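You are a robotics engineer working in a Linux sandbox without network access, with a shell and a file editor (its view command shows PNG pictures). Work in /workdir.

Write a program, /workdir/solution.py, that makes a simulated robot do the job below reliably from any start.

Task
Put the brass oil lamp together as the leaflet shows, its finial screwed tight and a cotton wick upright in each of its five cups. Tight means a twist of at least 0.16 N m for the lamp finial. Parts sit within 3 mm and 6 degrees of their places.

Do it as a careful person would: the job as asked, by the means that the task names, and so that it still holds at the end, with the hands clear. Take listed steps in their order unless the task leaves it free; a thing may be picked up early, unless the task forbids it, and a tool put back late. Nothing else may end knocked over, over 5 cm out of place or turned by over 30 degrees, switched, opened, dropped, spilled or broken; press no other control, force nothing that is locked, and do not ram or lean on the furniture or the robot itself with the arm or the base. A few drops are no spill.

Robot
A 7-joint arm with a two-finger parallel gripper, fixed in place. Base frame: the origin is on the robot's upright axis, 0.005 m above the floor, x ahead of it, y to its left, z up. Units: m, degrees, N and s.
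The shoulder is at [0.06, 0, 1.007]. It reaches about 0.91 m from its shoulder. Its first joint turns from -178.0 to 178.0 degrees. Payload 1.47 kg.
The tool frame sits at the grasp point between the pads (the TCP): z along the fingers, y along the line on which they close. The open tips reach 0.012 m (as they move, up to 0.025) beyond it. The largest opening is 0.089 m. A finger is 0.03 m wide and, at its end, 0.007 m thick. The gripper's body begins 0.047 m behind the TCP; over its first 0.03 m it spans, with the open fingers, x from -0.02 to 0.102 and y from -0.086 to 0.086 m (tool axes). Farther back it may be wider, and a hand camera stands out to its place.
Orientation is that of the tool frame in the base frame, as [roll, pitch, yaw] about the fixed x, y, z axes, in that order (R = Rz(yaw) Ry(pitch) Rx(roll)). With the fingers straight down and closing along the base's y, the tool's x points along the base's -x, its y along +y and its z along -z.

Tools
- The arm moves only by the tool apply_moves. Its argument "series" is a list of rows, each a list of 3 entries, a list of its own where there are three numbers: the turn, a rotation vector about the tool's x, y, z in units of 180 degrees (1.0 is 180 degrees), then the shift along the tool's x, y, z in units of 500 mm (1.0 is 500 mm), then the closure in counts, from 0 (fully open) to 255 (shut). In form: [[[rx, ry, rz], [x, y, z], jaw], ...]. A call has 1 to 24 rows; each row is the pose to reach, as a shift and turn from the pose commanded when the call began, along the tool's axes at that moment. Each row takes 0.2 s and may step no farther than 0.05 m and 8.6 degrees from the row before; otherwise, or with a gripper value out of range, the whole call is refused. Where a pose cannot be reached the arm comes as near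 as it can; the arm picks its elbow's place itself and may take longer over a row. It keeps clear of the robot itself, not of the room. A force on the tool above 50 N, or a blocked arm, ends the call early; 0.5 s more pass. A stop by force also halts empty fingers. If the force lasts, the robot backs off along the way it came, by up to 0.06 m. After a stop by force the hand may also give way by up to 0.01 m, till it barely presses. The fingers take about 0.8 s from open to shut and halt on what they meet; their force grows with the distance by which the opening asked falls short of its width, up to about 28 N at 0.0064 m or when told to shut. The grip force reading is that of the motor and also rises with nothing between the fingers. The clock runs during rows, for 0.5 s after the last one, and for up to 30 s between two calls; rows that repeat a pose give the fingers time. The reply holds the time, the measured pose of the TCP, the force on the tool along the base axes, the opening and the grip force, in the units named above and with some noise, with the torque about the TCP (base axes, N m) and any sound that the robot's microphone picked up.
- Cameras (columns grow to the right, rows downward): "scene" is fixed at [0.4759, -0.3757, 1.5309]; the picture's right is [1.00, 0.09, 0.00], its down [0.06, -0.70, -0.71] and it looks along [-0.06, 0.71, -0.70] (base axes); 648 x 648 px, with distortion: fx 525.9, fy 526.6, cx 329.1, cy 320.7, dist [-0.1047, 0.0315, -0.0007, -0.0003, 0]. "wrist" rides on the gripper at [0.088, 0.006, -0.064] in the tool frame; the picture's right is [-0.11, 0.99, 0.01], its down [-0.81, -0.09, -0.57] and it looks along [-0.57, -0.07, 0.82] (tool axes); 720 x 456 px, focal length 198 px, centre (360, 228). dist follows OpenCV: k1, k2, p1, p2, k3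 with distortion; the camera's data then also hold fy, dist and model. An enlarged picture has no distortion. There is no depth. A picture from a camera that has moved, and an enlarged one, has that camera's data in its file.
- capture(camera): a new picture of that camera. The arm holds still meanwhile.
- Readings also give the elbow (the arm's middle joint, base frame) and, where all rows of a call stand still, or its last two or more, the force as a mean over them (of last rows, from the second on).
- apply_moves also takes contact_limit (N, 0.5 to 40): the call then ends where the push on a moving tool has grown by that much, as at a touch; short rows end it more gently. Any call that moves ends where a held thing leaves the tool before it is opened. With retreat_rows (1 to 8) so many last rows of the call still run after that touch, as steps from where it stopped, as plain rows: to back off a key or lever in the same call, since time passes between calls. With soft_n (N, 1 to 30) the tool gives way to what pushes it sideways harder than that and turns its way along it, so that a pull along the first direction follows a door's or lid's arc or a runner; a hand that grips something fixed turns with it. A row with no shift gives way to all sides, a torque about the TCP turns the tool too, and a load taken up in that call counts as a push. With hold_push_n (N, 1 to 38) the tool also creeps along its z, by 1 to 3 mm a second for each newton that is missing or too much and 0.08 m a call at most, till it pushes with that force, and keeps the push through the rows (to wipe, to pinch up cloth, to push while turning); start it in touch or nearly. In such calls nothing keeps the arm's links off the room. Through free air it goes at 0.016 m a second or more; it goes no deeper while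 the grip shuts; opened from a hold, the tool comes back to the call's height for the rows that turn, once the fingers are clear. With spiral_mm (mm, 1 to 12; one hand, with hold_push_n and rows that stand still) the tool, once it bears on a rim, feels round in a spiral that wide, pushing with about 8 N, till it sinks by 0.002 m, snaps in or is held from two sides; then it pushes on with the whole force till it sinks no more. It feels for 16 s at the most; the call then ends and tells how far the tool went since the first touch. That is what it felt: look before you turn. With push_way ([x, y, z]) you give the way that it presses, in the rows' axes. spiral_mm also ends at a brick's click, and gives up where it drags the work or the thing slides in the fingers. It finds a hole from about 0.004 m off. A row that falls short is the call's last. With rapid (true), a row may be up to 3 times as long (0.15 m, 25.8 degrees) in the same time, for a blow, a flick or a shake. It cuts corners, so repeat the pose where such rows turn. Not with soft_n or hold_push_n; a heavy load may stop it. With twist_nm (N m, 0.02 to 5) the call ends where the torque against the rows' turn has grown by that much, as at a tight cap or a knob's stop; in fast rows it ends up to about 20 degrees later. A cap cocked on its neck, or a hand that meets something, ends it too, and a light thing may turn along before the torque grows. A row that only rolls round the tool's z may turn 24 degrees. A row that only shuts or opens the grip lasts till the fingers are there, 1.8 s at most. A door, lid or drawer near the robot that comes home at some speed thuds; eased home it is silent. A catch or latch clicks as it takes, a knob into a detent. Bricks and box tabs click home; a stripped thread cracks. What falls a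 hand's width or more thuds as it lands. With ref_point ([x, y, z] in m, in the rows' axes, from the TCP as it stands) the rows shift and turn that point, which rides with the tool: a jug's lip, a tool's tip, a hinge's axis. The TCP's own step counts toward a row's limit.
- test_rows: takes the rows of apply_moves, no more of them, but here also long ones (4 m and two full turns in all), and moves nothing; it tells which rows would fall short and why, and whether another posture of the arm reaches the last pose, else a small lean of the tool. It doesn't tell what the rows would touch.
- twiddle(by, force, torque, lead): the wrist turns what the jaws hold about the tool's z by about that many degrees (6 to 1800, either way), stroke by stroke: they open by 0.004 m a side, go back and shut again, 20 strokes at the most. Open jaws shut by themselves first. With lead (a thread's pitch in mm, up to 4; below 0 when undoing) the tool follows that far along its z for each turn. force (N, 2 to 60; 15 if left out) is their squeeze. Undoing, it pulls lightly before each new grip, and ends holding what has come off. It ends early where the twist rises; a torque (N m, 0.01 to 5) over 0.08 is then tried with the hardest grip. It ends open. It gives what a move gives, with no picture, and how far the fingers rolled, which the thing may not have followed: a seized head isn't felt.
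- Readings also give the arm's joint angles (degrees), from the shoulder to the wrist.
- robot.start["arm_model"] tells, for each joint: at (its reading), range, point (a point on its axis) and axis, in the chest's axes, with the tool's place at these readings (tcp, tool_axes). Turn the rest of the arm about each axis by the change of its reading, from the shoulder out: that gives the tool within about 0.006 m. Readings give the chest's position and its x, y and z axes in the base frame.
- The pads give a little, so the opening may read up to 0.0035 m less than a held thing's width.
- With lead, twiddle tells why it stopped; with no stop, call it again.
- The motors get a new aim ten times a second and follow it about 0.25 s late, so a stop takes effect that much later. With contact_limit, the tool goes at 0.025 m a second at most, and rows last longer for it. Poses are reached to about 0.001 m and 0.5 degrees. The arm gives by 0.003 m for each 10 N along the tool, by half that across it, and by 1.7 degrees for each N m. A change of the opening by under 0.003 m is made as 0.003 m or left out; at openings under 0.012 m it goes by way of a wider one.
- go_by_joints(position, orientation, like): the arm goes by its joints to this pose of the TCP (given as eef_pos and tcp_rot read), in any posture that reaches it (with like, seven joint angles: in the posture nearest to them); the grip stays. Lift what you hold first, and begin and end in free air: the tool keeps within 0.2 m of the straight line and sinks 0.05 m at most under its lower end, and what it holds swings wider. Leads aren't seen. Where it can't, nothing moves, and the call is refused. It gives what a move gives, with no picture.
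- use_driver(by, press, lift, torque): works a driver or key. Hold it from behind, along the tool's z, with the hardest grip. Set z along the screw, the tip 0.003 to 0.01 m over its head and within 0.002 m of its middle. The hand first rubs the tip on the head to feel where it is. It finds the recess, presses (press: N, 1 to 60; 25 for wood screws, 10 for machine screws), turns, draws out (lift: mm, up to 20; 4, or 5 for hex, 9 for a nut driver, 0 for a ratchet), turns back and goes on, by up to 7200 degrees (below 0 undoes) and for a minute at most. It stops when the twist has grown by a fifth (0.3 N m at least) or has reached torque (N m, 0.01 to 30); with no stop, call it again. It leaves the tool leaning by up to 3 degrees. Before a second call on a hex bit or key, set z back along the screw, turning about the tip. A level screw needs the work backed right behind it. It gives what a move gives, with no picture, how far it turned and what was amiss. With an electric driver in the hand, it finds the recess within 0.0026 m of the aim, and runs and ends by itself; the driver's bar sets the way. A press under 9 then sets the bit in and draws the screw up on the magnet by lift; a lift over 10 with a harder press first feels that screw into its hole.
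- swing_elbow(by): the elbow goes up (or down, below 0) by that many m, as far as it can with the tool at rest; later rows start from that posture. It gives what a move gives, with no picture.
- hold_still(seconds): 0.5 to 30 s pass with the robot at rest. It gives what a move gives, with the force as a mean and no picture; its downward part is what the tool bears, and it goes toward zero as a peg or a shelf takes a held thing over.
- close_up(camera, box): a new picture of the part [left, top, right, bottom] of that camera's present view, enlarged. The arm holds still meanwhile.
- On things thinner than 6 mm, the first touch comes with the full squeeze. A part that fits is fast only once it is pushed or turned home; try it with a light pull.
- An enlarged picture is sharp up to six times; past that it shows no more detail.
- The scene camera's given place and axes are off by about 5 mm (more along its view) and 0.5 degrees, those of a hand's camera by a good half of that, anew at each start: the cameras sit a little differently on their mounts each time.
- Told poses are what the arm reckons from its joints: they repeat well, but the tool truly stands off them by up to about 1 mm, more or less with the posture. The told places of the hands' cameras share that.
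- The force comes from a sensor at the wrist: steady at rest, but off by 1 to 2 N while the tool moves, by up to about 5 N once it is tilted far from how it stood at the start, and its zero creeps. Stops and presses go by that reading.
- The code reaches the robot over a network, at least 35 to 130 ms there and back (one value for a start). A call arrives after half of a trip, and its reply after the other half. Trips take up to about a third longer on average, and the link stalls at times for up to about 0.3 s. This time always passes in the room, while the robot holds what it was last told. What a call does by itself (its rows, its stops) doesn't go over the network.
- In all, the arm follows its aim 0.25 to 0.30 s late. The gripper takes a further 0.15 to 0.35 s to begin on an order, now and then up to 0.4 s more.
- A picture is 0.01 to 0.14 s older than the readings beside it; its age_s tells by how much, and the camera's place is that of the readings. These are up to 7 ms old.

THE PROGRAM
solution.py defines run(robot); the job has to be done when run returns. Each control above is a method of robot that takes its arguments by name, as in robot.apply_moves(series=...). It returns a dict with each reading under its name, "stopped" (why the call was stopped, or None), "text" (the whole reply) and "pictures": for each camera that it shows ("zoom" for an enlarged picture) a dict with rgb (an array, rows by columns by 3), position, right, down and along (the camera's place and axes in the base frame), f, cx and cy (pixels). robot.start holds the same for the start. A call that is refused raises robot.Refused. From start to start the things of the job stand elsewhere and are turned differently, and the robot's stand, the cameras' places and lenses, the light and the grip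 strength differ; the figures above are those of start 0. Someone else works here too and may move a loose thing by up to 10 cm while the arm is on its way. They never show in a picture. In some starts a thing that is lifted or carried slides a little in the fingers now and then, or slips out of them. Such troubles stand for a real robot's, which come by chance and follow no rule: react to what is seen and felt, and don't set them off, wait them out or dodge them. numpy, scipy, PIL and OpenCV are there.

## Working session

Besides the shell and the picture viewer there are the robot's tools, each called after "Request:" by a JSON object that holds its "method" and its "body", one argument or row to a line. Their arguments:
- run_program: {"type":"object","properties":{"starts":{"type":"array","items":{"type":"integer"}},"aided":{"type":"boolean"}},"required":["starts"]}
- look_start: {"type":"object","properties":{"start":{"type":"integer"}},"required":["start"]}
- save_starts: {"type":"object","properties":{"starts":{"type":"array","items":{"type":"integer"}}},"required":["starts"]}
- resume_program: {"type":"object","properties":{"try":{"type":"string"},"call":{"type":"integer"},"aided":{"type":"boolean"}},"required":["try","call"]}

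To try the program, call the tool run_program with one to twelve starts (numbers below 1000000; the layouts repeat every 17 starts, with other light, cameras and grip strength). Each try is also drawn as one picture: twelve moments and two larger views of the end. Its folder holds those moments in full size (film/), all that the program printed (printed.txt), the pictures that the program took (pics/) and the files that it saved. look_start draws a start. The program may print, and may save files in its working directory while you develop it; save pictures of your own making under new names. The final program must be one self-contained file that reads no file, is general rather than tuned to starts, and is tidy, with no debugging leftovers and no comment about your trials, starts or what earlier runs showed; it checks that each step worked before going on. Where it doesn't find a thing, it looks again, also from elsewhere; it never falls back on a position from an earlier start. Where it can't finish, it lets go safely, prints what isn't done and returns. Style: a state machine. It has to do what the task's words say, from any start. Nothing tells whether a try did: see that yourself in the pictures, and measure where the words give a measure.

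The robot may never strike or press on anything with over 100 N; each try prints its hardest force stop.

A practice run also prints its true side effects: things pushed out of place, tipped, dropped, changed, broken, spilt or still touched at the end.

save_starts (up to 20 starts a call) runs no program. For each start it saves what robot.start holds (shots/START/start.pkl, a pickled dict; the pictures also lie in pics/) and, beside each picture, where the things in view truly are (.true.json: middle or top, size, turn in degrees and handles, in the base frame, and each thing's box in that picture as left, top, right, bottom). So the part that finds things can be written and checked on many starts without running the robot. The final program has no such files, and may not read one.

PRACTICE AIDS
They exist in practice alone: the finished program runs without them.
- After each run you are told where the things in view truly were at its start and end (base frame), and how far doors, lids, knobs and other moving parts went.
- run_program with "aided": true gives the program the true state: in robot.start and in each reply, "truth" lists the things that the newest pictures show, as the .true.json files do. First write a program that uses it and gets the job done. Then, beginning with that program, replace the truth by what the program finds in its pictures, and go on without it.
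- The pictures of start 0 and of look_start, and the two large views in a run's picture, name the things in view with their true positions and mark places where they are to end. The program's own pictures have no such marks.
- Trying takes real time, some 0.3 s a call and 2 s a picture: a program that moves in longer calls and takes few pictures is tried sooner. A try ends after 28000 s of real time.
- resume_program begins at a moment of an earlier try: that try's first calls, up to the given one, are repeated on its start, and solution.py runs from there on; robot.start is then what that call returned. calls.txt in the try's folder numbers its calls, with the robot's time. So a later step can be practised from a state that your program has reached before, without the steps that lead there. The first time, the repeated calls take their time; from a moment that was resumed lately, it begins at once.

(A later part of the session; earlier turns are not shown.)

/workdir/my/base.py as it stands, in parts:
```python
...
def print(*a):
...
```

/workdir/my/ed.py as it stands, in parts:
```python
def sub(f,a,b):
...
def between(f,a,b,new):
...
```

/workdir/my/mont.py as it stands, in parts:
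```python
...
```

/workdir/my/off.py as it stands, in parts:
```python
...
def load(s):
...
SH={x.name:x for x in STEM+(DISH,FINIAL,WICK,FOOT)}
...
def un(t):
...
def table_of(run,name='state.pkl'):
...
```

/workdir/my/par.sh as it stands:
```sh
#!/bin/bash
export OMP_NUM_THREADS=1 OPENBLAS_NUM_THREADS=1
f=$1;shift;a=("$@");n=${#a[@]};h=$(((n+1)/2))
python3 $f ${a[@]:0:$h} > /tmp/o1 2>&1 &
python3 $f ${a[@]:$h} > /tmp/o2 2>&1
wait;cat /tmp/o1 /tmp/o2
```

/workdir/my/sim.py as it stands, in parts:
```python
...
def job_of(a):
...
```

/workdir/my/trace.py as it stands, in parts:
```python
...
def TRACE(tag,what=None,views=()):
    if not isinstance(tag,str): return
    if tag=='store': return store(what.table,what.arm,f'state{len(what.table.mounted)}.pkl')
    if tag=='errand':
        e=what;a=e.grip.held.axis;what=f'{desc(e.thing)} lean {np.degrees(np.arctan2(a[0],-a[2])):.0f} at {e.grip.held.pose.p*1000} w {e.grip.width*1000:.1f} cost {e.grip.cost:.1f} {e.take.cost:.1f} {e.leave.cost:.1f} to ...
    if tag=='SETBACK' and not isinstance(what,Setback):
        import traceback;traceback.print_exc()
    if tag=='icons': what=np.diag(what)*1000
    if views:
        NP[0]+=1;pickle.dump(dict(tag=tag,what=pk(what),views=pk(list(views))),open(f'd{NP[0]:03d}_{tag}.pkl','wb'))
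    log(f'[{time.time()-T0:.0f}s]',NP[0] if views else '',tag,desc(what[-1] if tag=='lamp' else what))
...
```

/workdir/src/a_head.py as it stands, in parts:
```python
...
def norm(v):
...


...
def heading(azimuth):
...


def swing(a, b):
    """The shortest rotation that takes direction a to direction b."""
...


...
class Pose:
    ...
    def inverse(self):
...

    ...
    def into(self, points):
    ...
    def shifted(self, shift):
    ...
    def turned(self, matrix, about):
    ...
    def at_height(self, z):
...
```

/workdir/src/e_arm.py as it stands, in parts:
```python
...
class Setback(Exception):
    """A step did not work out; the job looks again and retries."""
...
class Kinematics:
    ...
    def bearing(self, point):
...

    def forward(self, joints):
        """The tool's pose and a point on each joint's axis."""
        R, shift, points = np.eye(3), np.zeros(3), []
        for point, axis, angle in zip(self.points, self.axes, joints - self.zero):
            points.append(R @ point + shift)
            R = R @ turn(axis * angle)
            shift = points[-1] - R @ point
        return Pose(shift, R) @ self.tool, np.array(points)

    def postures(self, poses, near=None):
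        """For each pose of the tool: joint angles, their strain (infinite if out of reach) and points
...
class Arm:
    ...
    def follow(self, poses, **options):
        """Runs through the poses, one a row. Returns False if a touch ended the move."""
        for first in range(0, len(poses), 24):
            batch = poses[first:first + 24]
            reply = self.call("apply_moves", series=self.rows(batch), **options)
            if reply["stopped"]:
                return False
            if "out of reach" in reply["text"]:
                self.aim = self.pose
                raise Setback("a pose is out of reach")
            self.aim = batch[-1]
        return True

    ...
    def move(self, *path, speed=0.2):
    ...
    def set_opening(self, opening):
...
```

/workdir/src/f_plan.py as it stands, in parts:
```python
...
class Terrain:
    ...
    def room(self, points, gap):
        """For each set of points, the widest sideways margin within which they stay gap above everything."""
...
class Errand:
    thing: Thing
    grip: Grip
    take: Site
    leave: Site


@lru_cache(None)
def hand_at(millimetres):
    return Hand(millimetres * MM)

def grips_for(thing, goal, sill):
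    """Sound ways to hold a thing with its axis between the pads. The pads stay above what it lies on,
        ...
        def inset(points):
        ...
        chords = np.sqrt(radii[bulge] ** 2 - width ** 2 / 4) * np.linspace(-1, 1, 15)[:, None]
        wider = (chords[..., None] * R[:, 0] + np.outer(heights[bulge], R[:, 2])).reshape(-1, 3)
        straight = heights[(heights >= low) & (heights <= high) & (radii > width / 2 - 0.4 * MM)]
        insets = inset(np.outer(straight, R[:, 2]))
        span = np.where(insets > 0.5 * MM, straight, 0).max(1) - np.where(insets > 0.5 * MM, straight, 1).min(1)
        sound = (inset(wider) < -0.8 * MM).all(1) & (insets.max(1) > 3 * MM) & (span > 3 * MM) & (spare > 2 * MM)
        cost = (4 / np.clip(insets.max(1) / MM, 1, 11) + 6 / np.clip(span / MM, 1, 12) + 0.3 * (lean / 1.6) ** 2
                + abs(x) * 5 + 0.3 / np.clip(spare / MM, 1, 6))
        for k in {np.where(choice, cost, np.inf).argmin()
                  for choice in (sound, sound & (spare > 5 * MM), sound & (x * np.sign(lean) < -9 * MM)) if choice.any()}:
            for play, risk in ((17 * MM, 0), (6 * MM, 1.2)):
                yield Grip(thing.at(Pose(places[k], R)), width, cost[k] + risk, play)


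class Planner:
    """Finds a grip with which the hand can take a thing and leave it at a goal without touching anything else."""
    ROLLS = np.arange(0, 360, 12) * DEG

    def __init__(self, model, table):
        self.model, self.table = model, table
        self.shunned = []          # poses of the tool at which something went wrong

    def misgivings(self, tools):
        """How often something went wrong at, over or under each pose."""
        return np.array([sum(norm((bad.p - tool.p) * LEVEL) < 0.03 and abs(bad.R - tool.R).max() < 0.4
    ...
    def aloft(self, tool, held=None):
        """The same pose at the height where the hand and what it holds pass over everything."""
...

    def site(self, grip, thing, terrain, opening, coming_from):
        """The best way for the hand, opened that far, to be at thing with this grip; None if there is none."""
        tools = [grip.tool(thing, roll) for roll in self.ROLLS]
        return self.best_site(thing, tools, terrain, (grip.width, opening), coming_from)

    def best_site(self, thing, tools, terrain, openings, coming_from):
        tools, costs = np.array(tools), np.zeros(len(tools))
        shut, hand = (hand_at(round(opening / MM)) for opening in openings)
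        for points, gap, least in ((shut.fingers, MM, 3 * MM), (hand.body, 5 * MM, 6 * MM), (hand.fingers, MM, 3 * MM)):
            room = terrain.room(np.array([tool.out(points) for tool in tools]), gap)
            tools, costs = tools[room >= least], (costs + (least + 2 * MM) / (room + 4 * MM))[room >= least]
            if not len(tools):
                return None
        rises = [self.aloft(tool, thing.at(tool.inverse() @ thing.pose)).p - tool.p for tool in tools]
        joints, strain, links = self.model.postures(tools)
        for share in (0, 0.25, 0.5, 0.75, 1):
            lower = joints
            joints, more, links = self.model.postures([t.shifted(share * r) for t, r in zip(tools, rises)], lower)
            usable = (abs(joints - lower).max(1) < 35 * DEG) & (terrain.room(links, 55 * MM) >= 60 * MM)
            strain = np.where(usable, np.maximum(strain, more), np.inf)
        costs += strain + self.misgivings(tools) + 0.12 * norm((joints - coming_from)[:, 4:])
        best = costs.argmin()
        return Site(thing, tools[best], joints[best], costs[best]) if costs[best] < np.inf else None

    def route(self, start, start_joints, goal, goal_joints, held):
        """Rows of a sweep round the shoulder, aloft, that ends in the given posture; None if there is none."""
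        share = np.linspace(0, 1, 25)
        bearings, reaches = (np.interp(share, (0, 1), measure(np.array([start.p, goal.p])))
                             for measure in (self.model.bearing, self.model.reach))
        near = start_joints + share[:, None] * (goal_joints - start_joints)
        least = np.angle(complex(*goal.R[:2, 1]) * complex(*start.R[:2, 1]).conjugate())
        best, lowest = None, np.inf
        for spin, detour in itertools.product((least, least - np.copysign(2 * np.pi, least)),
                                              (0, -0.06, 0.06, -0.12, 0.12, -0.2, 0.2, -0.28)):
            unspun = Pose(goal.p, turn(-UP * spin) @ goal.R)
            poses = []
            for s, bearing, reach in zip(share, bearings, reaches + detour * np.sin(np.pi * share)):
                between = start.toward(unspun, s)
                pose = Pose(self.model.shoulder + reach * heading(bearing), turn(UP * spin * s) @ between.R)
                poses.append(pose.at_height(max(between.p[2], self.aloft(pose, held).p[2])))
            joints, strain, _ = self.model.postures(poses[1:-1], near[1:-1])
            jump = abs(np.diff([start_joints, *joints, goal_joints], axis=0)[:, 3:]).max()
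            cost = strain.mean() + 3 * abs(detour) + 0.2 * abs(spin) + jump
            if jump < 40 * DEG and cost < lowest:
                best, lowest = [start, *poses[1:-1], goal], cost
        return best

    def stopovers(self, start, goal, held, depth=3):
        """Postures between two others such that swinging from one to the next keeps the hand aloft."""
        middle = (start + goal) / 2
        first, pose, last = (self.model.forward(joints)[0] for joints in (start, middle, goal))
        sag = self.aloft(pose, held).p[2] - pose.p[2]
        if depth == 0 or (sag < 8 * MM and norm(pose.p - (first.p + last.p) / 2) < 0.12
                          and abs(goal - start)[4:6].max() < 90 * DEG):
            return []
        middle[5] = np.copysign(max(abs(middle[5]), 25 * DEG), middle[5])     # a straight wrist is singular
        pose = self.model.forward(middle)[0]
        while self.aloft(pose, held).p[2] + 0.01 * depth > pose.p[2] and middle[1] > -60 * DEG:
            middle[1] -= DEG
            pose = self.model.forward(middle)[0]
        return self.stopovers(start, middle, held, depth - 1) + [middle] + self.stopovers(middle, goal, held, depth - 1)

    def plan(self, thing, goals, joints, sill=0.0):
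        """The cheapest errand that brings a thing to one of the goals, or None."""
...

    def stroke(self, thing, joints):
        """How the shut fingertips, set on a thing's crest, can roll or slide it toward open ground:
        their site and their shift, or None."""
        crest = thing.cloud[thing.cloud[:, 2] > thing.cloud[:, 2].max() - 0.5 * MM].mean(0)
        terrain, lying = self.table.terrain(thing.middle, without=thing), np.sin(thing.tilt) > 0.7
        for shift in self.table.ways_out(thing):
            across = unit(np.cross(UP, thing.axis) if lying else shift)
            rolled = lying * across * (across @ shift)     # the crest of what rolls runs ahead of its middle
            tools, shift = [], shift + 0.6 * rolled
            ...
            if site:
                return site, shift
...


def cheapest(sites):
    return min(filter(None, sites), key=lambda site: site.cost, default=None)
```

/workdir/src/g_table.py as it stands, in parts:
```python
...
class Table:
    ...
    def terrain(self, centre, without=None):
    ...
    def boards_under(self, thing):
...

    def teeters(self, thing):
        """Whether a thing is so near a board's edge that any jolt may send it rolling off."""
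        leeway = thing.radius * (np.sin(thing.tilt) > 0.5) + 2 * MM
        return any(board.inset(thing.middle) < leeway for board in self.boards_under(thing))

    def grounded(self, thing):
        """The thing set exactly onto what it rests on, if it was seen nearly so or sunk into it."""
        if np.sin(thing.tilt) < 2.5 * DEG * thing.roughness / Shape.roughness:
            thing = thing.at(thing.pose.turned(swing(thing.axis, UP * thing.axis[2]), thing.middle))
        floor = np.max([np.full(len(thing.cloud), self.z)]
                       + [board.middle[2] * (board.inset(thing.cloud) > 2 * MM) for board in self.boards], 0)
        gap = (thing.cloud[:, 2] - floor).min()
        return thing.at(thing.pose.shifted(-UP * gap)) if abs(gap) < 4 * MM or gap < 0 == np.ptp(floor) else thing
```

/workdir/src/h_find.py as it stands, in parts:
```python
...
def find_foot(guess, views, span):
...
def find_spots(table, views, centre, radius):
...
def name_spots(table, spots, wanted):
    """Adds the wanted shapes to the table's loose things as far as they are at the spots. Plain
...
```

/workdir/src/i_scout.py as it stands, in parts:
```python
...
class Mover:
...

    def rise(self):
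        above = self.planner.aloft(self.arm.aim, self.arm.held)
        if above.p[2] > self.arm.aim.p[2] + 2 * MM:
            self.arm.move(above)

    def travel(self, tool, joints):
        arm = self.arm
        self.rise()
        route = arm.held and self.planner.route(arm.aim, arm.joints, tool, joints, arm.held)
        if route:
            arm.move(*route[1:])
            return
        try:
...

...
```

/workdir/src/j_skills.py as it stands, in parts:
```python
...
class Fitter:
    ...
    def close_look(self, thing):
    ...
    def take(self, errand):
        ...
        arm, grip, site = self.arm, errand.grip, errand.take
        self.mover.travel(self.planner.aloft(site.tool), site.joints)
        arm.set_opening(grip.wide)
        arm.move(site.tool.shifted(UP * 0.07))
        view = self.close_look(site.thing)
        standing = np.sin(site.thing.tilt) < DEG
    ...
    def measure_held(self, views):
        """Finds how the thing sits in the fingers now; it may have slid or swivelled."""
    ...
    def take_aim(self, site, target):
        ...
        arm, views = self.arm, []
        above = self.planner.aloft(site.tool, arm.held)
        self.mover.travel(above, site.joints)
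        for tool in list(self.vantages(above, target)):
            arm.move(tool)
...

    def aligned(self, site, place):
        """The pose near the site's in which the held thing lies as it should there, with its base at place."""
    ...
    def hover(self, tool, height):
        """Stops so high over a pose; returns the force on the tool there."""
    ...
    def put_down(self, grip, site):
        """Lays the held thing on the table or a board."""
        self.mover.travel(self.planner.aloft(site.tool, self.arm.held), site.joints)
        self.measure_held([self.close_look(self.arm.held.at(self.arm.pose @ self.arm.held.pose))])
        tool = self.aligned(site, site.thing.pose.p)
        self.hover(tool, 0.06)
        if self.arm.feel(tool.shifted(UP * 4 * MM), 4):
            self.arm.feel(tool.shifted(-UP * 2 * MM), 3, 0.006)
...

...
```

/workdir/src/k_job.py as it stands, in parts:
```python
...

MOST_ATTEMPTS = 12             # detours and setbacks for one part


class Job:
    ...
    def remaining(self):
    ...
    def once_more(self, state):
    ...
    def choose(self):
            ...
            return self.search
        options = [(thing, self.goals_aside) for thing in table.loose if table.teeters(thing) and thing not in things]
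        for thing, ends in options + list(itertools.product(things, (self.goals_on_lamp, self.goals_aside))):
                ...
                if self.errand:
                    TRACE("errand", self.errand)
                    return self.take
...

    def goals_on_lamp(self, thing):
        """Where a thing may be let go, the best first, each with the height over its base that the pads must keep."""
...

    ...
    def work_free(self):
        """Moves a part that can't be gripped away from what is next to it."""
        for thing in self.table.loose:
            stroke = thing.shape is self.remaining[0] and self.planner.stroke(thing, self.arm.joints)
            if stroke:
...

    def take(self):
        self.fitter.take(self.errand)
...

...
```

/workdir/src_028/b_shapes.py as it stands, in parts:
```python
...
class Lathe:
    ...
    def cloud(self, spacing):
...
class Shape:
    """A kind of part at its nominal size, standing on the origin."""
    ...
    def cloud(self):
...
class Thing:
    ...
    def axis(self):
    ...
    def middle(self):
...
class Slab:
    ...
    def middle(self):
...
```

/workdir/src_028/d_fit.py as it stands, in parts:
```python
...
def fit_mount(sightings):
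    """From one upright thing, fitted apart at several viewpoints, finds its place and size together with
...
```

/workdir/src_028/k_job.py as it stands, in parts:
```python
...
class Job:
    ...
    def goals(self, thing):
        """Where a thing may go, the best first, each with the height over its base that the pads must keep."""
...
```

View /tmp/a.jpg

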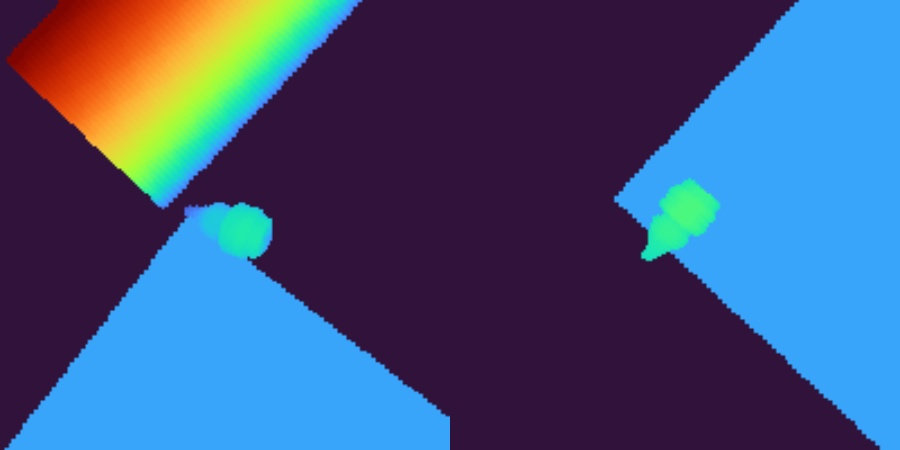

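```bash
cd /workdir && python3 - <<'E'
exec(open('/workdir/my/ed.py').read())
sub('e_arm.py','    def forward(self, joints):','''    def drawn_in(self, tool):
        """The pose, shifted level toward the shoulder as far as the arm's length makes it necessary."""
        shifts = np.outer(np.arange(0, 0.2, 0.004), -heading(self.bearing(tool.p)))
        shoulder = tool.into(self.shoulder - shifts)
        span = np.hypot(norm(shoulder[:, :2]) - abs(self.wrist[0]), shoulder[:, 2] - self.wrist[2])
        return tool.shifted(shifts[np.argmax(span < 0.98 * (norm(self.upper_arm) + norm(self.forearm)))])

    def forward(self, joints):''')
sub('f_plan.py','ROLLS = np.arange(0, 360, 12) * DEG','ROLLS = np.arange(0, 360, 6) * DEG\n    PORCH = 0.07               # height over a site at which the hand stops on its way')
sub('f_plan.py','''        for k in {np.where(choice, cost, np.inf).argmin()
                  for choice in (sound, sound & (spare > 5 * MM), sound & (x * np.sign(lean) < -9 * MM)) if choice.any()}:
''','''        choices = [sound & (spare > least * MM) for least in (2, 5, 8)] + [sound & (x * np.sign(lean) < -9 * MM)]
        for k in {np.where(choice, cost, np.inf).argmin() for choice in choices if choice.any()}:
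''')
sub('f_plan.py','    def site(self, grip','''    def ascent(self, tool, held=None):
        """The two poses by which the hand goes aloft: straight up, as far as the arm's length allows."""
        top = self.aloft(tool, held)
        return [self.model.drawn_in(tool.at_height(z)) for z in (min(tool.p[2] + self.PORCH, top.p[2]), top.p[2])]

    def site(self, grip''')
between('f_plan.py','        rises = [self.aloft','        costs += strain','''        porches, tops = zip(*(self.ascent(tool, thing.at(tool.inverse() @ thing.pose)) for tool in tools))
        joints, strain, links = self.model.postures(tools)
        for poses in [tools] + [[low.shifted(share * (top.p - low.p)) for low, top in zip(porches, tops)]
                                for share in (0, 0.25, 0.5, 0.75, 1)]:
            lower = joints
            joints, more, links = self.model.postures(poses, lower)
            usable = (abs(joints - lower).max(1) < 35 * DEG) & (terrain.room(links, 55 * MM) >= 60 * MM)
            for k, (pose, tool) in enumerate(zip(poses, tools)):
                if usable[k] and norm((pose.p - tool.p) * LEVEL) > MM:
                    points = np.vstack([pose.out(hand.fingers), pose.out(hand.body), thing.cloud + pose.p - tool.p])
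                    usable[k] = terrain.room(points, 10 * MM) >= 15 * MM
            strain = np.where(usable, np.maximum(strain, more), np.inf)
''')
between('i_scout.py','    def rise(self','    def travel','''    def rise(self):
        porch, top = self.planner.ascent(self.arm.aim, self.arm.held)
        if top.p[2] > self.arm.aim.p[2] + 2 * MM:
            self.arm.move(porch, top)

    def go_over(self, site):
        """Travels to aloft over a site; returns the pose at which to stop on the way down."""
        porch, top = self.planner.ascent(site.tool, self.arm.held)
        self.travel(top, site.joints)
        return porch

''')
sub('j_skills.py','''        self.mover.travel(self.planner.aloft(site.tool), site.joints)
        arm.set_opening(grip.wide)
        arm.move(site.tool.shifted(UP * 0.07))
''','''        porch = self.mover.go_over(site)
        arm.set_opening(grip.wide)
        arm.move(porch)
''')
sub('j_skills.py','''        above = self.planner.aloft(site.tool, arm.held)
        self.mover.travel(above, site.joints)
''','''        self.mover.go_over(site)
        above = arm.aim
''')
sub('j_skills.py','''        self.mover.travel(self.planner.aloft(site.tool, self.arm.held), site.joints)
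        self.measure_held([self.close_look(self.arm.held.at(self.arm.pose @ self.arm.held.pose))])
        tool = self.aligned(site, site.thing.pose.p)
        self.hover(tool, 0.06)
''','''        self.arm.move(self.mover.go_over(site))
        self.measure_held([self.close_look(self.arm.held.at(self.arm.pose @ self.arm.held.pose))])
        tool = self.aligned(site, site.thing.pose.p)
        self.hover(tool, 0.04)
''')
sub('j_skills.py','''        self.mover.travel(self.planner.aloft(site.tool), site.joints)
        arm.set_opening(0)
''','''        self.mover.go_over(site)
        arm.set_opening(0)
''')
E
bash my/par.sh my/sim.py 028_start5 028_start5:6 026_start3 025_start20 025_start22 028_start4 026_start6 028_start1 028_start2 028_start9 026_start7 025_start{24,25,26,31,32,36} 6 10 11 12 13 16
```

```text
028_start5: narr(47):-50/2.1,0.6,1.0 1s | fini(108>90):110/1.6,1.7,1.0 1s | fini(90):-60/1.4,1.0,1.3 2s | 
028_start5:6: stroke fini [ 15. -26.] across -23 lean 7 | fini(108>90):120/1.7,1.1,1.3 1s | fini(90):-60/1.4,0.7,1.5 2s | 
026_start3: stroke vase [-14.  -8.] across 1 lean 28 | stroke vase [-16.   0.] across 9 lean 35 | stroke vase [-8. 14.] across 16 lean 35 | vase(107>105):140/2.4,1.3,0.9 3s | vase(105):90/1.9,0.8,2.5 1s | fini(91):50/1.4,0.4,1.9 2s | 
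025_start20: stroke vase [-26. -15.] across 2 lean 35 | stroke vase [-8. 14.] across 16 lean 35 | vase(107>105):140/2.4,1.7,0.9 2s | vase(105):90/1.9,0.8,2.5 1s | fini(90):40/1.4,0.8,1.4 1s | 
025_start22: narr(48):-50/2.1,0.6,1.0 1s | fini(108>90):100/1.8,2.0,0.7 1s | fini(90):50/1.3,0.4,1.8 2s | 
028_start4: fini(90>0):70/1.7,3.0,2.3 1s | wick(90>97):-120/2.4,3.9,0.4 1s | wick(97):100/2.6,1.0,2.2 1s | 
026_start6: fini(108):-60/1.6,1.9,1.6 1s | wick(7):0/1.9,1.3,0.7 1s | 
028_start1: fini(90>0):70/1.5,0.8,1.8 1s | wide(0>0):0/1.2,0.8,0.6 1s | 
028_start2: neck(0>0):0/1.0,0.5,0.4 0s | narr(0):-40/2.6,2.6,1.3 0s | fini(90):-60/2.0,1.6,1.5 1s | wick(98>97):-130/2.6,3.5,0.3 1s | wick(97):100/2.6,1.1,2.2 1s | 
028_start9: fini(90>90):90/1.3,0.9,0.7 2s | fini(90):90/1.4,1.0,2.1 1s | 
026_start7: bell(15):-50/2.4,1.4,0.9 1s | fini(91):50/1.3,0.5,1.8 2s | wick(97):100/2.5,1.6,1.8 1s | 
025_start24: bell(15):-50/2.4,1.4,0.9 1s | fini(90):50/1.3,0.5,1.8 2s | wick(96):100/2.5,2.0,1.8 1s | 
025_start25: fini(90):-60/1.5,0.9,1.4 2s | 
025_start26: fini(89>90):90/1.3,0.9,0.7 2s | fini(90):90/1.4,1.0,2.1 2s | 
025_start31: wide(15):-50/1.6,0.9,0.8 1s | fini(108):80/1.7,2.3,3.3 0s | 
025_start32: wide(14):-50/1.7,1.1,0.8 1s | fini(79):40/1.2,1.3,1.7 2s | 
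025_start36: wide(0>0):-20/1.7,0.8,0.3 1s | neck(0>0):0/1.0,0.5,0.5 0s | stroke bell [-15. -26.] across 0 lean 28 | stroke bell [ -0. -30.] across 0 lean 0 | STUCK bell 
6: fini(108):-50/1.5,3.1n,1.3 1s | 
10: fini(90):50/1.3,1.1,1.9 2s | 
11: wide(24):-50/1.7,1.0,0.8 0s | fini(90):100/3.1T,4.0,4.0 1s | 
12: wick(0>0):0/1.1,0.5,0.4 0s | narr(0):-40/1.5,3.1,1.5 1s | fini(91):50/1.2,0.9,1.8 2s | 
13: neck(0>0):30/1.1,1.4,0.8 2s | fini(90>90):100/1.7,1.1,0.7 2s | bell(18):-50/2.2,1.0,1.0 1s | fini(90):60/1.4,0.6,1.9 2s | 
16: wick(0>0):0/1.2,0.5,0.3 0s | fini(69):30/1.8,1.1,1.2 1s | 
```

```bash
cd /workdir && cat > /tmp/t.py <<'E'
__name__='x';exec(open('/workdir/my/sim.py').read())
for a in '028_start5 026_start3 026_start0 028_start4 028_start1 028_start2 028_start9 026_start7 025_start25 025_start26 025_start31 025_start32 025_start36 6 10 11 12 13 16'.split():
    T=job_of(a).table;print(a,end=' ')
    for u in T.loose:
        h,r=u.shape.silhouette;c=u.pose.out(UP*u.scale*np.average(h,weights=r*r))
        i=max(b.inset(c) for b in T.boards)
        if -u.radius<i<.014: print(f'{u.shape.name[:4]} t{u.tilt/DEG:.0f} in {i*1000:.1f} low {(u.cloud[:,2].min()-T.z)*1000:.1f}',end=' | ')
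    print()
T=job_of('025_start36').table;print([(b.middle,b.half) for b in T.boards],T.foot.pose.p,T.leaflet.middle,T.scale);T=job_of('028_start2').table;print([(b.middle,b.half) for b in T.boards],T.foot.pose.p,T.leaflet.middle,T.scale)
E
python3 /tmp/t.py
```

```text
028_start5 vase t0 in 9.8 low 12.0 | wick t0 in 8.5 low 12.0 | wide t0 in 8.8 low 12.0 | narr t47 in -6.8 low 0.0 | 
026_start3 narr t0 in 5.4 low 12.0 | wick t0 in 8.5 low 12.0 | wick t0 in 4.8 low 12.0 | 
026_start0 fini t77 in -15.1 low 1.0 | bell t0 in 4.7 low 12.0 | oil  t0 in 9.9 low 12.0 | 
028_start4 fini t90 in 2.5 low 12.0 | neck t0 in 9.9 low 12.0 | wick t0 in 4.6 low 12.0 | narr t0 in 6.7 low 12.0 | 
028_start1 neck t0 in 2.1 low 12.0 | wick t0 in 12.7 low 12.0 | wide t0 in 1.3 low 12.0 | 
028_start2 neck t0 in 1.9 low 12.0 | narr t0 in -8.9 low 0.1 | bell t0 in 2.4 low 12.0 | wick t0 in 11.7 low 12.0 | 
028_start9 wick t0 in 11.6 low 12.0 | fini t90 in 8.4 low 12.0 | 
026_start7 wide t0 in 9.4 low 12.0 | wick t0 in 6.3 low 12.0 | bell t15 in -22.1 low 0.0 | 
025_start25 vase t0 in 8.9 low 12.0 | wick t0 in 5.5 low 12.0 | 
025_start26 wick t0 in 11.7 low 12.0 | fini t89 in 7.6 low 16.4 | 
025_start31 bell t0 in 8.1 low 12.0 | wide t15 in -24.1 low 0.0 | wick t0 in 10.2 low 12.0 | 
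025_start32 wide t14 in -22.9 low 0.0 | oil  t0 in 6.5 low 12.0 | 
025_start36 bell t0 in 1.0 low 7.8 | wide t0 in 1.7 low 12.0 | neck t0 in 1.3 low 12.0 | wick t0 in 11.6 low 12.0 | 
6 wick t0 in 11.4 low 13.0 | wick t0 in 8.4 low 13.0 | 
10 wick t0 in 3.9 low 11.0 | wick t0 in 5.1 low 11.0 | 
11 bell t0 in 10.7 low 13.0 | wide t24 in -14.0 low 0.0 | wick t0 in 12.4 low 13.0 | wick t0 in 11.6 low 13.0 | wick t0 in 11.0 low 13.0 | 
12 wick t0 in 9.5 low 11.5 | wick t0 in 0.7 low 11.5 | 
13 bell t18 in -19.2 low 0.0 | neck t0 in 1.2 low 12.0 | wick t0 in 9.7 low 12.0 | 
16 wide t0 in 8.5 low 12.0 | vase t0 in 11.3 low 12.0 | wick t0 in 6.0 low 12.0 | wick t0 in 1.4 low 12.0 | fini t69 in -11.9 low 0.7 | 
[(array([ 0.47, -0.22,  0.76]), array([0.11, 0.14])), (array([0.44, 0.3 , 0.76]), array([0.11, 0.14]))] [0.49 0.05 0.75] [0.73 0.02 0.88] 0.9158141032747792
[(array([ 0.47, -0.22,  0.75]), array([0.12, 0.14])), (array([0.43, 0.3 , 0.75]), array([0.12, 0.15]))] [0.49 0.05 0.74] [0.73 0.02 0.87] 0.9261632842653448
```

```bash
cd /workdir && cat > /tmp/t.py <<'E'
exec(open('my/off.py').read())
G=pickle.load(open('data/gt.pkl','rb'))
Table.grounded=lambda s,t:t
for r in sys.argv[1:]:
    r=os.path.basename(r);s=int(r.split('start')[1])%17;T=table_of(r,os.path.basename(sorted(glob.glob(f'runs/{r}/state*.pkl'))[0]));T.loose=[];T.mounted=[]
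    D=pickle.load(open(f'data/{s}.pkl','rb'));z0=D['truth'][0]['foot_top_z'][0];sc=D['truth'][0]['size'][2]/.228
    GT=[Thing(SH[n],Pose(p,R),sc) for n,p,R in G[s]];sp=[]
    for f in sorted(glob.glob(f'runs/{r}/d*pano.pkl'))[:2]:
        d=pickle.load(open(f,'rb'));sp+=find_spots(T,un(d['views']),*d['what']);del d
    name_spots(T,sp,PARTS);E=[]
    for g in GT:
        c=[u for u in T.loose if u.shape is g.shape and norm(u.middle-g.middle)<.012]
        if c: E.append((c[0].middle-g.middle)*1000)
    E=np.array(E);print(r[:3],r[9:],'tz %.1f ds %.3f'%((T.z-z0)*1000,T.scale-sc),'xy max %.1f'%norm(E[:,:2]).max(),'z',' '.join('%.1f'%x for x in E[:,2]),flush=True)
E
bash my/par.sh /tmp/t.py $(cat /tmp/L)
```

```text
025 20 tz 0.2 ds -0.001 xy max 1.8 z 2.1 2.8 5.0 2.1 2.3 2.9 1.8 0.8 1.1 1.1 0.8 2.8
025 22 tz -0.5 ds -0.001 xy max 0.7 z 0.2 0.6 0.1 -0.9 0.5 0.9 -0.2 -0.4 -0.3 -0.4 -0.5 0.9
025 24 tz -1.2 ds -0.002 xy max 1.8 z -3.4 -0.3 -0.8 -0.5 -1.0 0.4 -0.1 -2.7 -0.9 -1.1 -1.1 -1.9
025 25 tz 0.2 ds 0.001 xy max 1.9 z -0.3 0.7 1.4 0.1 0.7 0.9 -2.3 1.1 1.0 2.2 1.2 1.6
025 26 tz 0.3 ds -0.001 xy max 1.9 z 0.0 0.7 1.3 -0.3 0.8 1.2 0.0 -0.0 -0.1 0.2 0.4 -3.6
025 31 tz -0.8 ds 0.002 xy max 2.0 z -0.3 -0.6 0.7 -0.0 -0.0 0.6 -0.5 -1.1 -1.0 -0.6 -0.4 0.7
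025 32 tz -0.4 ds 0.003 xy max 1.7 z 0.3 -0.8 0.9 0.4 0.9 1.1 0.1 -0.1 -0.0 -0.2 -0.2 0.8
025 36 tz 3.5 ds -0.010 xy max 1.7 z 3.7 3.8 3.3 3.6 2.4 6.4 3.0 2.4 2.2 2.9 2.1 3.7
026 0 tz -0.1 ds -0.000 xy max 1.7 z 0.0 0.8 1.0 0.7 0.9 1.3 0.1 -0.6 0.1 -2.2 0.0 -0.2
026 3 tz -0.0 ds 0.001 xy max 1.3 z 0.8 1.4 2.9 0.7 1.7 1.3 1.0 0.9 1.1 0.8 0.5 2.8
026 7 tz -0.3 ds -0.002 xy max 1.3 z -1.8 0.5 0.6 0.8 0.1 1.4 -3.0 -1.4 0.2 -0.1 -0.2 -1.1
028 1 tz -0.6 ds 0.000 xy max 1.0 z 0.2 0.7 0.9 1.1 0.8 1.1 -0.0 0.4 0.6 0.5 0.3 1.2
028 2 tz -0.1 ds 0.001 xy max 1.2 z 0.4 0.2 1.2 -0.1 -0.1 1.4 -2.8 0.4 0.3 0.1 0.4 1.3
028 4 tz -0.7 ds 0.000 xy max 0.8 z -0.3 0.2 -0.0 0.0 0.2 0.8 -0.4 1.8 -0.3 -0.3 -0.3 2.2
028 5 tz -0.1 ds -0.001 xy max 1.1 z 0.5 0.8 0.8 -0.2 1.0 1.2 -0.2 -0.0 0.0 -0.5 -0.5 1.6
028 9 tz 0.3 ds -0.001 xy max 1.6 z -0.1 0.6 1.1 -0.4 0.8 1.3 0.8 -0.1 -0.2 -0.1 -0.2 -3.6
```

```bash
cd /workdir && cat > my/t11.py <<'E'
exec(open('my/off.py').read())
for r in sys.argv[1:]:
    r=os.path.basename(r);s=int(r.split('start')[1])%17
    D=pickle.load(open(f'data/{s}.pkl','rb'));z0=D['truth'][0]['foot_top_z'][0];sc=D['truth'][0]['size'][2]/.228
    S=[(un(d['what']),un(d['views'])) for d in (pickle.load(open(f,'rb')) for f in sorted(glob.glob(f'runs/{r}/d*foot.pkl'))[:5])]
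    S2=[(fit(find_foot(f,V,0.04),V,1.5*MM,tilt=0.01,slack=0),V) for f,V in S]
    print(r[:3],r[9:],end=' ')
    for X in (S,S2):
        f,e=fit_mount(X);print('tz %.1f ds %.3f'%((f.pose.p[2]-z0)*1000,f.scale-sc),(e.p*1000).round(1),np.array([x[0].support for x in X]).min().round(2),end=' | ')
    print(flush=True)
E
bash my/par.sh my/t11.py runs/025_* runs/026_* runs/028_start{1,2,3,4,5,9,11}; grep -h "foot" runs/025_start36/log.txt | head -5; python3 -c "
import pickle
for r in('025_start36','025_start20','025_start24'):
    t=pickle.load(open(f'/workdir/runs/{r}/state.pkl','rb')).get('truth');print(t and t[0])
print(pickle.load(open('/workdir/data/2.pkl','rb'))['truth'][0])"
```

```text
025 20 tz 0.3 ds -0.001 [ 5.2 -1.1 -3.9] 0.46 | tz -0.2 ds 0.002 [ 5.  -1.7 -3.2] 0.76 | 
025 22 tz -0.4 ds -0.001 [-0.5 -4.  -1.8] 0.75 | tz -0.4 ds -0.001 [-0.5 -4.  -1.8] 0.75 | 
025 23 tz -0.3 ds 0.000 [ 1.6 -1.6 -2.1] 0.75 | tz -0.3 ds 0.000 [ 1.6 -1.6 -2.1] 0.77 | 
025 24 tz -1.1 ds -0.002 [ 3.2  0.2 -3.8] 0.74 | tz -1.1 ds -0.002 [ 3.2  0.2 -3.8] 0.75 | 
025 25 tz 0.1 ds 0.001 [0.5 2.1 4.9] 0.76 | tz 0.1 ds 0.001 [0.5 2.1 4.9] 0.77 | 
025 26 tz 0.3 ds -0.001 [ 0.5 -0.5 -2.8] 0.73 | tz 0.3 ds -0.001 [ 0.5 -0.5 -2.8] 0.73 | 
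025 31 tz -0.8 ds 0.002 [ 2.5 -2.7 -1.5] 0.77 | tz -0.7 ds 0.002 [ 2.5 -2.7 -1.5] 0.77 | 
025 32 tz -0.4 ds 0.002 [-0.4 -4.2  9.3] 0.76 | tz -0.3 ds 0.002 [-0.4 -4.3  9.3] 0.77 | 
025 36 tz 3.5 ds -0.010 [ 0.7 -0.5  1.2] 0.49 | tz -0.1 ds 0.001 [-0.1 -1.   2.4] 0.77 | 
026 0 tz -0.0 ds -0.000 [ 2.1 -3.2  1.7] 0.73 | tz -0.0 ds -0.000 [ 2.1 -3.2  1.7] 0.73 | 
026 3 tz -0.0 ds 0.001 [-1.3  1.4 -2.7] 0.8 | tz -0.0 ds 0.001 [-1.3  1.4 -2.7] 0.8 | 
026 6 tz 0.3 ds -0.042 [ 3.2 -3.9 -2.7] 0.76 | tz 0.3 ds -0.042 [ 3.2 -3.9 -2.7] 0.76 | 
026 7 tz -0.3 ds -0.002 [ 1.2 -3.1  1.4] 0.76 | tz -0.3 ds -0.002 [ 1.2 -3.1  1.4] 0.76 | 
028 1 tz -0.6 ds 0.000 [ 0.5  2.1 -2. ] 0.77 | tz -0.6 ds 0.000 [ 0.5  2.1 -2. ] 0.77 | 
028 2 tz -0.1 ds 0.001 [ 3.8 -0.1  2.2] 0.76 | tz -0.1 ds 0.001 [ 3.8 -0.1  2.2] 0.76 | 
028 3 tz -0.2 ds 0.001 [-1.2  1.1 -2.5] 0.79 | tz -0.2 ds 0.001 [-1.2  1.1 -2.5] 0.8 | 
028 4 tz -0.7 ds 0.000 [ 1.8  1.1 -2.2] 0.77 | tz -0.7 ds 0.000 [ 1.8  1.1 -2.2] 0.77 | 
028 5 tz -0.1 ds -0.001 [ 2.1 -1.   0.4] 0.76 | tz -0.1 ds -0.001 [ 2.1 -1.   0.4] 0.76 | 
028 9 tz 0.3 ds -0.001 [-0.5  0.7  2.9] 0.75 | tz 0.3 ds -0.001 [-0.5  0.7  2.9] 0.74 | 
028 11 tz -0.2 ds -0.000 [-3.5 -0.7 -4.6] 0.79 | tz -0.2 ds -0.000 [-3.5 -0.7 -4.6] 0.8 | 
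[9s] 1 foot foot@[490.8  49.1 847.1] tilt 0.2 s 0.937 sup 0.79
[14s] 2 foot foot@[491.2  49.  845.2] tilt 0.1 s 0.936 sup 0.77
[18s] 3 foot foot@[489.6  57.9 845.1] tilt 0.4 s 0.923 sup 0.49
[23s] 4 foot foot@[491.9  54.3 846.3] tilt 0.6 s 0.919 sup 0.49
[28s] 5 foot foot@[492.6  52.4 846.8] tilt 0.4 s 0.932 sup 0.79
{'name': 'lamp foot', 'centre': [0.492, 0.051, 0.847], 'size': [0.159, 0.159, 0.211], 'yaw': -136.0, 'tilt': 0, 'foot_top_z': [0.742, 0.953]}
{'name': 'lamp foot', 'centre': [0.335, 0.369, 0.854], 'size': [0.161, 0.161, 0.213], 'yaw': 31.0, 'tilt': 0, 'foot_top_z': [0.748, 0.961]}
{'name': 'lamp foot', 'centre': [0.505, 0.019, 0.85], 'size': [0.166, 0.166, 0.221], 'yaw': -109.0, 'tilt': 0, 'foot_top_z': [0.74, 0.961]}
{'name': 'lamp foot', 'centre': [0.492, 0.051, 0.847], 'size': [0.159, 0.159, 0.211], 'yaw': -136.0, 'tilt': 0, 'foot_top_z': [0.742, 0.953]}
```

```bash
cd /workdir && python3 - <<'E'
exec(open('/workdir/my/ed.py').read())
between('g_table.py','    def teeters(self',None,'''    def teeters(self, thing):
        """Whether a thing lies so near a board's edge that any jolt may send it rolling off."""
        heights, radii = thing.shape.silhouette * thing.scale
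        balance = thing.pose.out(UP * np.average(heights, weights=radii ** 2))
        return np.sin(thing.tilt) > 0.5 and any(board.inset(balance) < 6 * MM for board in self.boards_under(thing))

    def ground(self, points):
        """The height of the table or board under each point."""
        return np.max([np.full(points.shape[:-1], self.z)]
                      + [board.middle[2] * (board.inset(points) > 2 * MM) for board in self.boards], 0)

    def grounded(self, thing):
        """The thing set exactly onto what it rests on, if it was seen nearly so or sunk into it."""
        if np.sin(thing.tilt) < 2.5 * DEG * thing.roughness / Shape.roughness:
            thing = thing.at(thing.pose.turned(swing(thing.axis, UP * thing.axis[2]), thing.middle))
        ground = self.ground(thing.cloud)
        gap = (thing.cloud[:, 2] - ground).min()
        sunk = gap < 0 and self.ground(thing.middle) == ground.max()
        return thing.at(thing.pose.shifted(-UP * gap)) if abs(gap) < 4 * MM or sunk else thing


''')
sub('f_plan.py','''    leave: Site
''','''    leave: Site

    @property
    def cost(self):
        return self.grip.cost + self.take.cost + self.leave.cost
''')
between('f_plan.py','        best, lowest = None, np.inf\n        for grip in sorted','    def stroke(self','''        best = None
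        for grip in sorted(grips_for(thing, goals[0], sill), key=lambda grip: grip.cost):
            if best and grip.cost + 1 > best.cost:
                break
            take = cheapest(self.site(grip, start, here, grip.wide, joints) for start in starts)
            if take and not (best and grip.cost + take.cost > best.cost):
                leave = cheapest(self.site(grip, goal, there, grip.loose, take.joints) for goal, there in ends)
                best = cheapest([best, leave and Errand(thing, grip, take, leave)])
        return best

''')
between('f_plan.py','def cheapest',None,'''def cheapest(options):
    return min(filter(None, options), key=lambda option: option.cost, default=None)


''')
between('k_job.py','        options = [(thing, self.goals_aside)','    def goals_on_lamp','''        rescue = self.first_errand([thing for thing in table.loose if table.teeters(thing)], self.goals_aside)
        self.errand = rescue or self.first_errand(things, self.goals_on_lamp)
        detour_cost = DETOUR_COST * (1 + self.attempts[len(self.remaining)] / 2)
        if not rescue and not (self.errand and self.errand.cost < detour_cost + 3):
            detour = self.first_errand(things, self.goals_aside)
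            if not self.errand or (detour and detour.cost + detour_cost < self.errand.cost):
                self.errand = detour
        self.errand and TRACE("errand", self.errand)
        return self.take if self.errand else self.work_free

    def first_errand(self, things, ends):
        errands = (self.planner.plan(thing, goals, self.arm.joints, sill) for thing in things for goals, sill in ends(thing))
        return next(filter(None, errands), None)

''')
sub('k_job.py','for one part\n','for one part\nDETOUR_COST = 5                # of putting a part down and taking it anew, in the planner\'s measure\n')
sub('k_job.py','        self.errand and TRACE("errand", self.errand)','        TRACE("errand", self.errand)')
E
sed -i "s/    if tag=='errand':/    if tag=='errand' and what is None: return\n    if tag=='errand':/" my/trace.py
python3 - <<'E'
s=open('/workdir/my/trace.py').read()
s=s.replace("    if tag=='icons'","    if tag=='STATE':\n        import resource;what=(*what,resource.getrusage(resource.RUSAGE_SELF).ru_maxrss//1024)\n    if tag=='icons'")
open('/workdir/my/trace.py','w').write(s)
E
bash my/par.sh my/sim.py 028_start4 028_start1 028_start2 028_start9 025_start31 11 12 13; bash my/build.sh
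```

```text
028_start4: fini(90>0):70/1.7,3.0,2.3 1s | wick(90>97):-120/2.4,3.9,0.4 1s | wick(97):100/2.6,1.0,3.4 0s | 
028_start1: fini(90):90/1.4,0.5,2.2 2s | 
028_start2: narr(0):-40/2.6,2.6,1.3 1s | fini(90):-60/2.0,1.6,1.5 1s | wick(98>97):-130/2.6,3.4,0.3 1s | wick(97):100/2.6,1.1,3.5 0s | 
028_start9: fini(90):90/1.4,0.9,2.2 1s | 
025_start31: wide(15):-50/1.6,0.9,0.8 1s | fini(108):80/1.7,2.3,3.3 0s | 
11: wide(24):-50/1.7,1.0,0.8 0s | fini(90>90):-110/1.6,0.6,0.4 2s | fini(90):-60/1.5,0.8,1.4 2s | 
12: narr(0):-40/1.5,3.1,1.5 1s | fini(91):50/1.2,0.9,1.8 3s | 
13: bell(18):-50/2.2,1.0,1.0 1s | fini(90):90/2.8T,0.9,2.6 1s | 
```

```bash
cd /workdir && python3 - <<'E'
exec(open('/workdir/my/ed.py').read())
between('k_job.py','        rescue = self.first_errand','    def goals_on_lamp','''        rescues = (self.plan(thing, self.goals_aside) for thing in table.loose if table.teeters(thing))
        self.errand = first(rescues) or first(self.errand_for(thing) for thing in things)
        TRACE("errand", self.errand)
        return self.take if self.errand else self.work_free

    def errand_for(self, thing):
        direct = self.plan(thing, self.goals_on_lamp)
        surcharge = DETOUR_COST * (1 + self.attempts[len(self.remaining)] / 2)
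        detour = None if direct and direct.cost < surcharge + 2 else self.plan(thing, self.goals_aside)
        return direct if not detour or (direct and direct.cost < detour.cost + surcharge) else detour

    def plan(self, thing, ends):
        return first(self.planner.plan(thing, goals, self.arm.joints, sill) for goals, sill in ends(thing))

''')
sub('f_plan.py','def cheapest','''def first(options):
    return next(filter(None, options), None)


def cheapest''')
sub('f_plan.py','''        first, pose, last = (self.model.forward(joints)[0] for joints in (start, middle, goal))''','''        before, pose, after = (self.model.forward(joints)[0] for joints in (start, middle, goal))''')
sub('f_plan.py','(first.p + last.p)','(before.p + after.p)')
sub('e_arm.py','''        for first in range(0, len(poses), 24):
            batch = poses[first:first + 24]''','''        for row in range(0, len(poses), 24):
            batch = poses[row:row + 24]''')
between('k_job.py','        for thing in self.table.loose:\n            stroke','    def take(self','''        shape = self.remaining[0]
        stroke = first(self.planner.stroke(thing, self.arm.joints) for thing in self.table.loose if thing.shape is shape)
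        if not stroke:
            raise Setback(f"the {shape.name} can't be gripped")
        self.fitter.stroke(*stroke)
        self.last_seen = self.arm.pose.p
        return self.once_more(self.search)

''')
E
bash my/par.sh my/sim.py 028_start4 026_start3; bash my/build.sh
```

```text
028_start4: fini(90>0):70/1.7,3.0,2.3 1s | wick(90>97):-120/2.4,3.9,0.4 1s | wick(97):100/2.6,1.0,2.2 1s | 
026_start3: stroke vase [-14.  -8.] across 1 lean 28 | stroke vase [-16.   0.] across 9 lean 35 | stroke vase [-8. 14.] across 16 lean 35 | vase(107>105):140/2.4,1.3,0.9 3s | vase(105):90/1.9,0.8,2.5 1s | fini(91):50/1.4,0.4,1.9 2s | 
```

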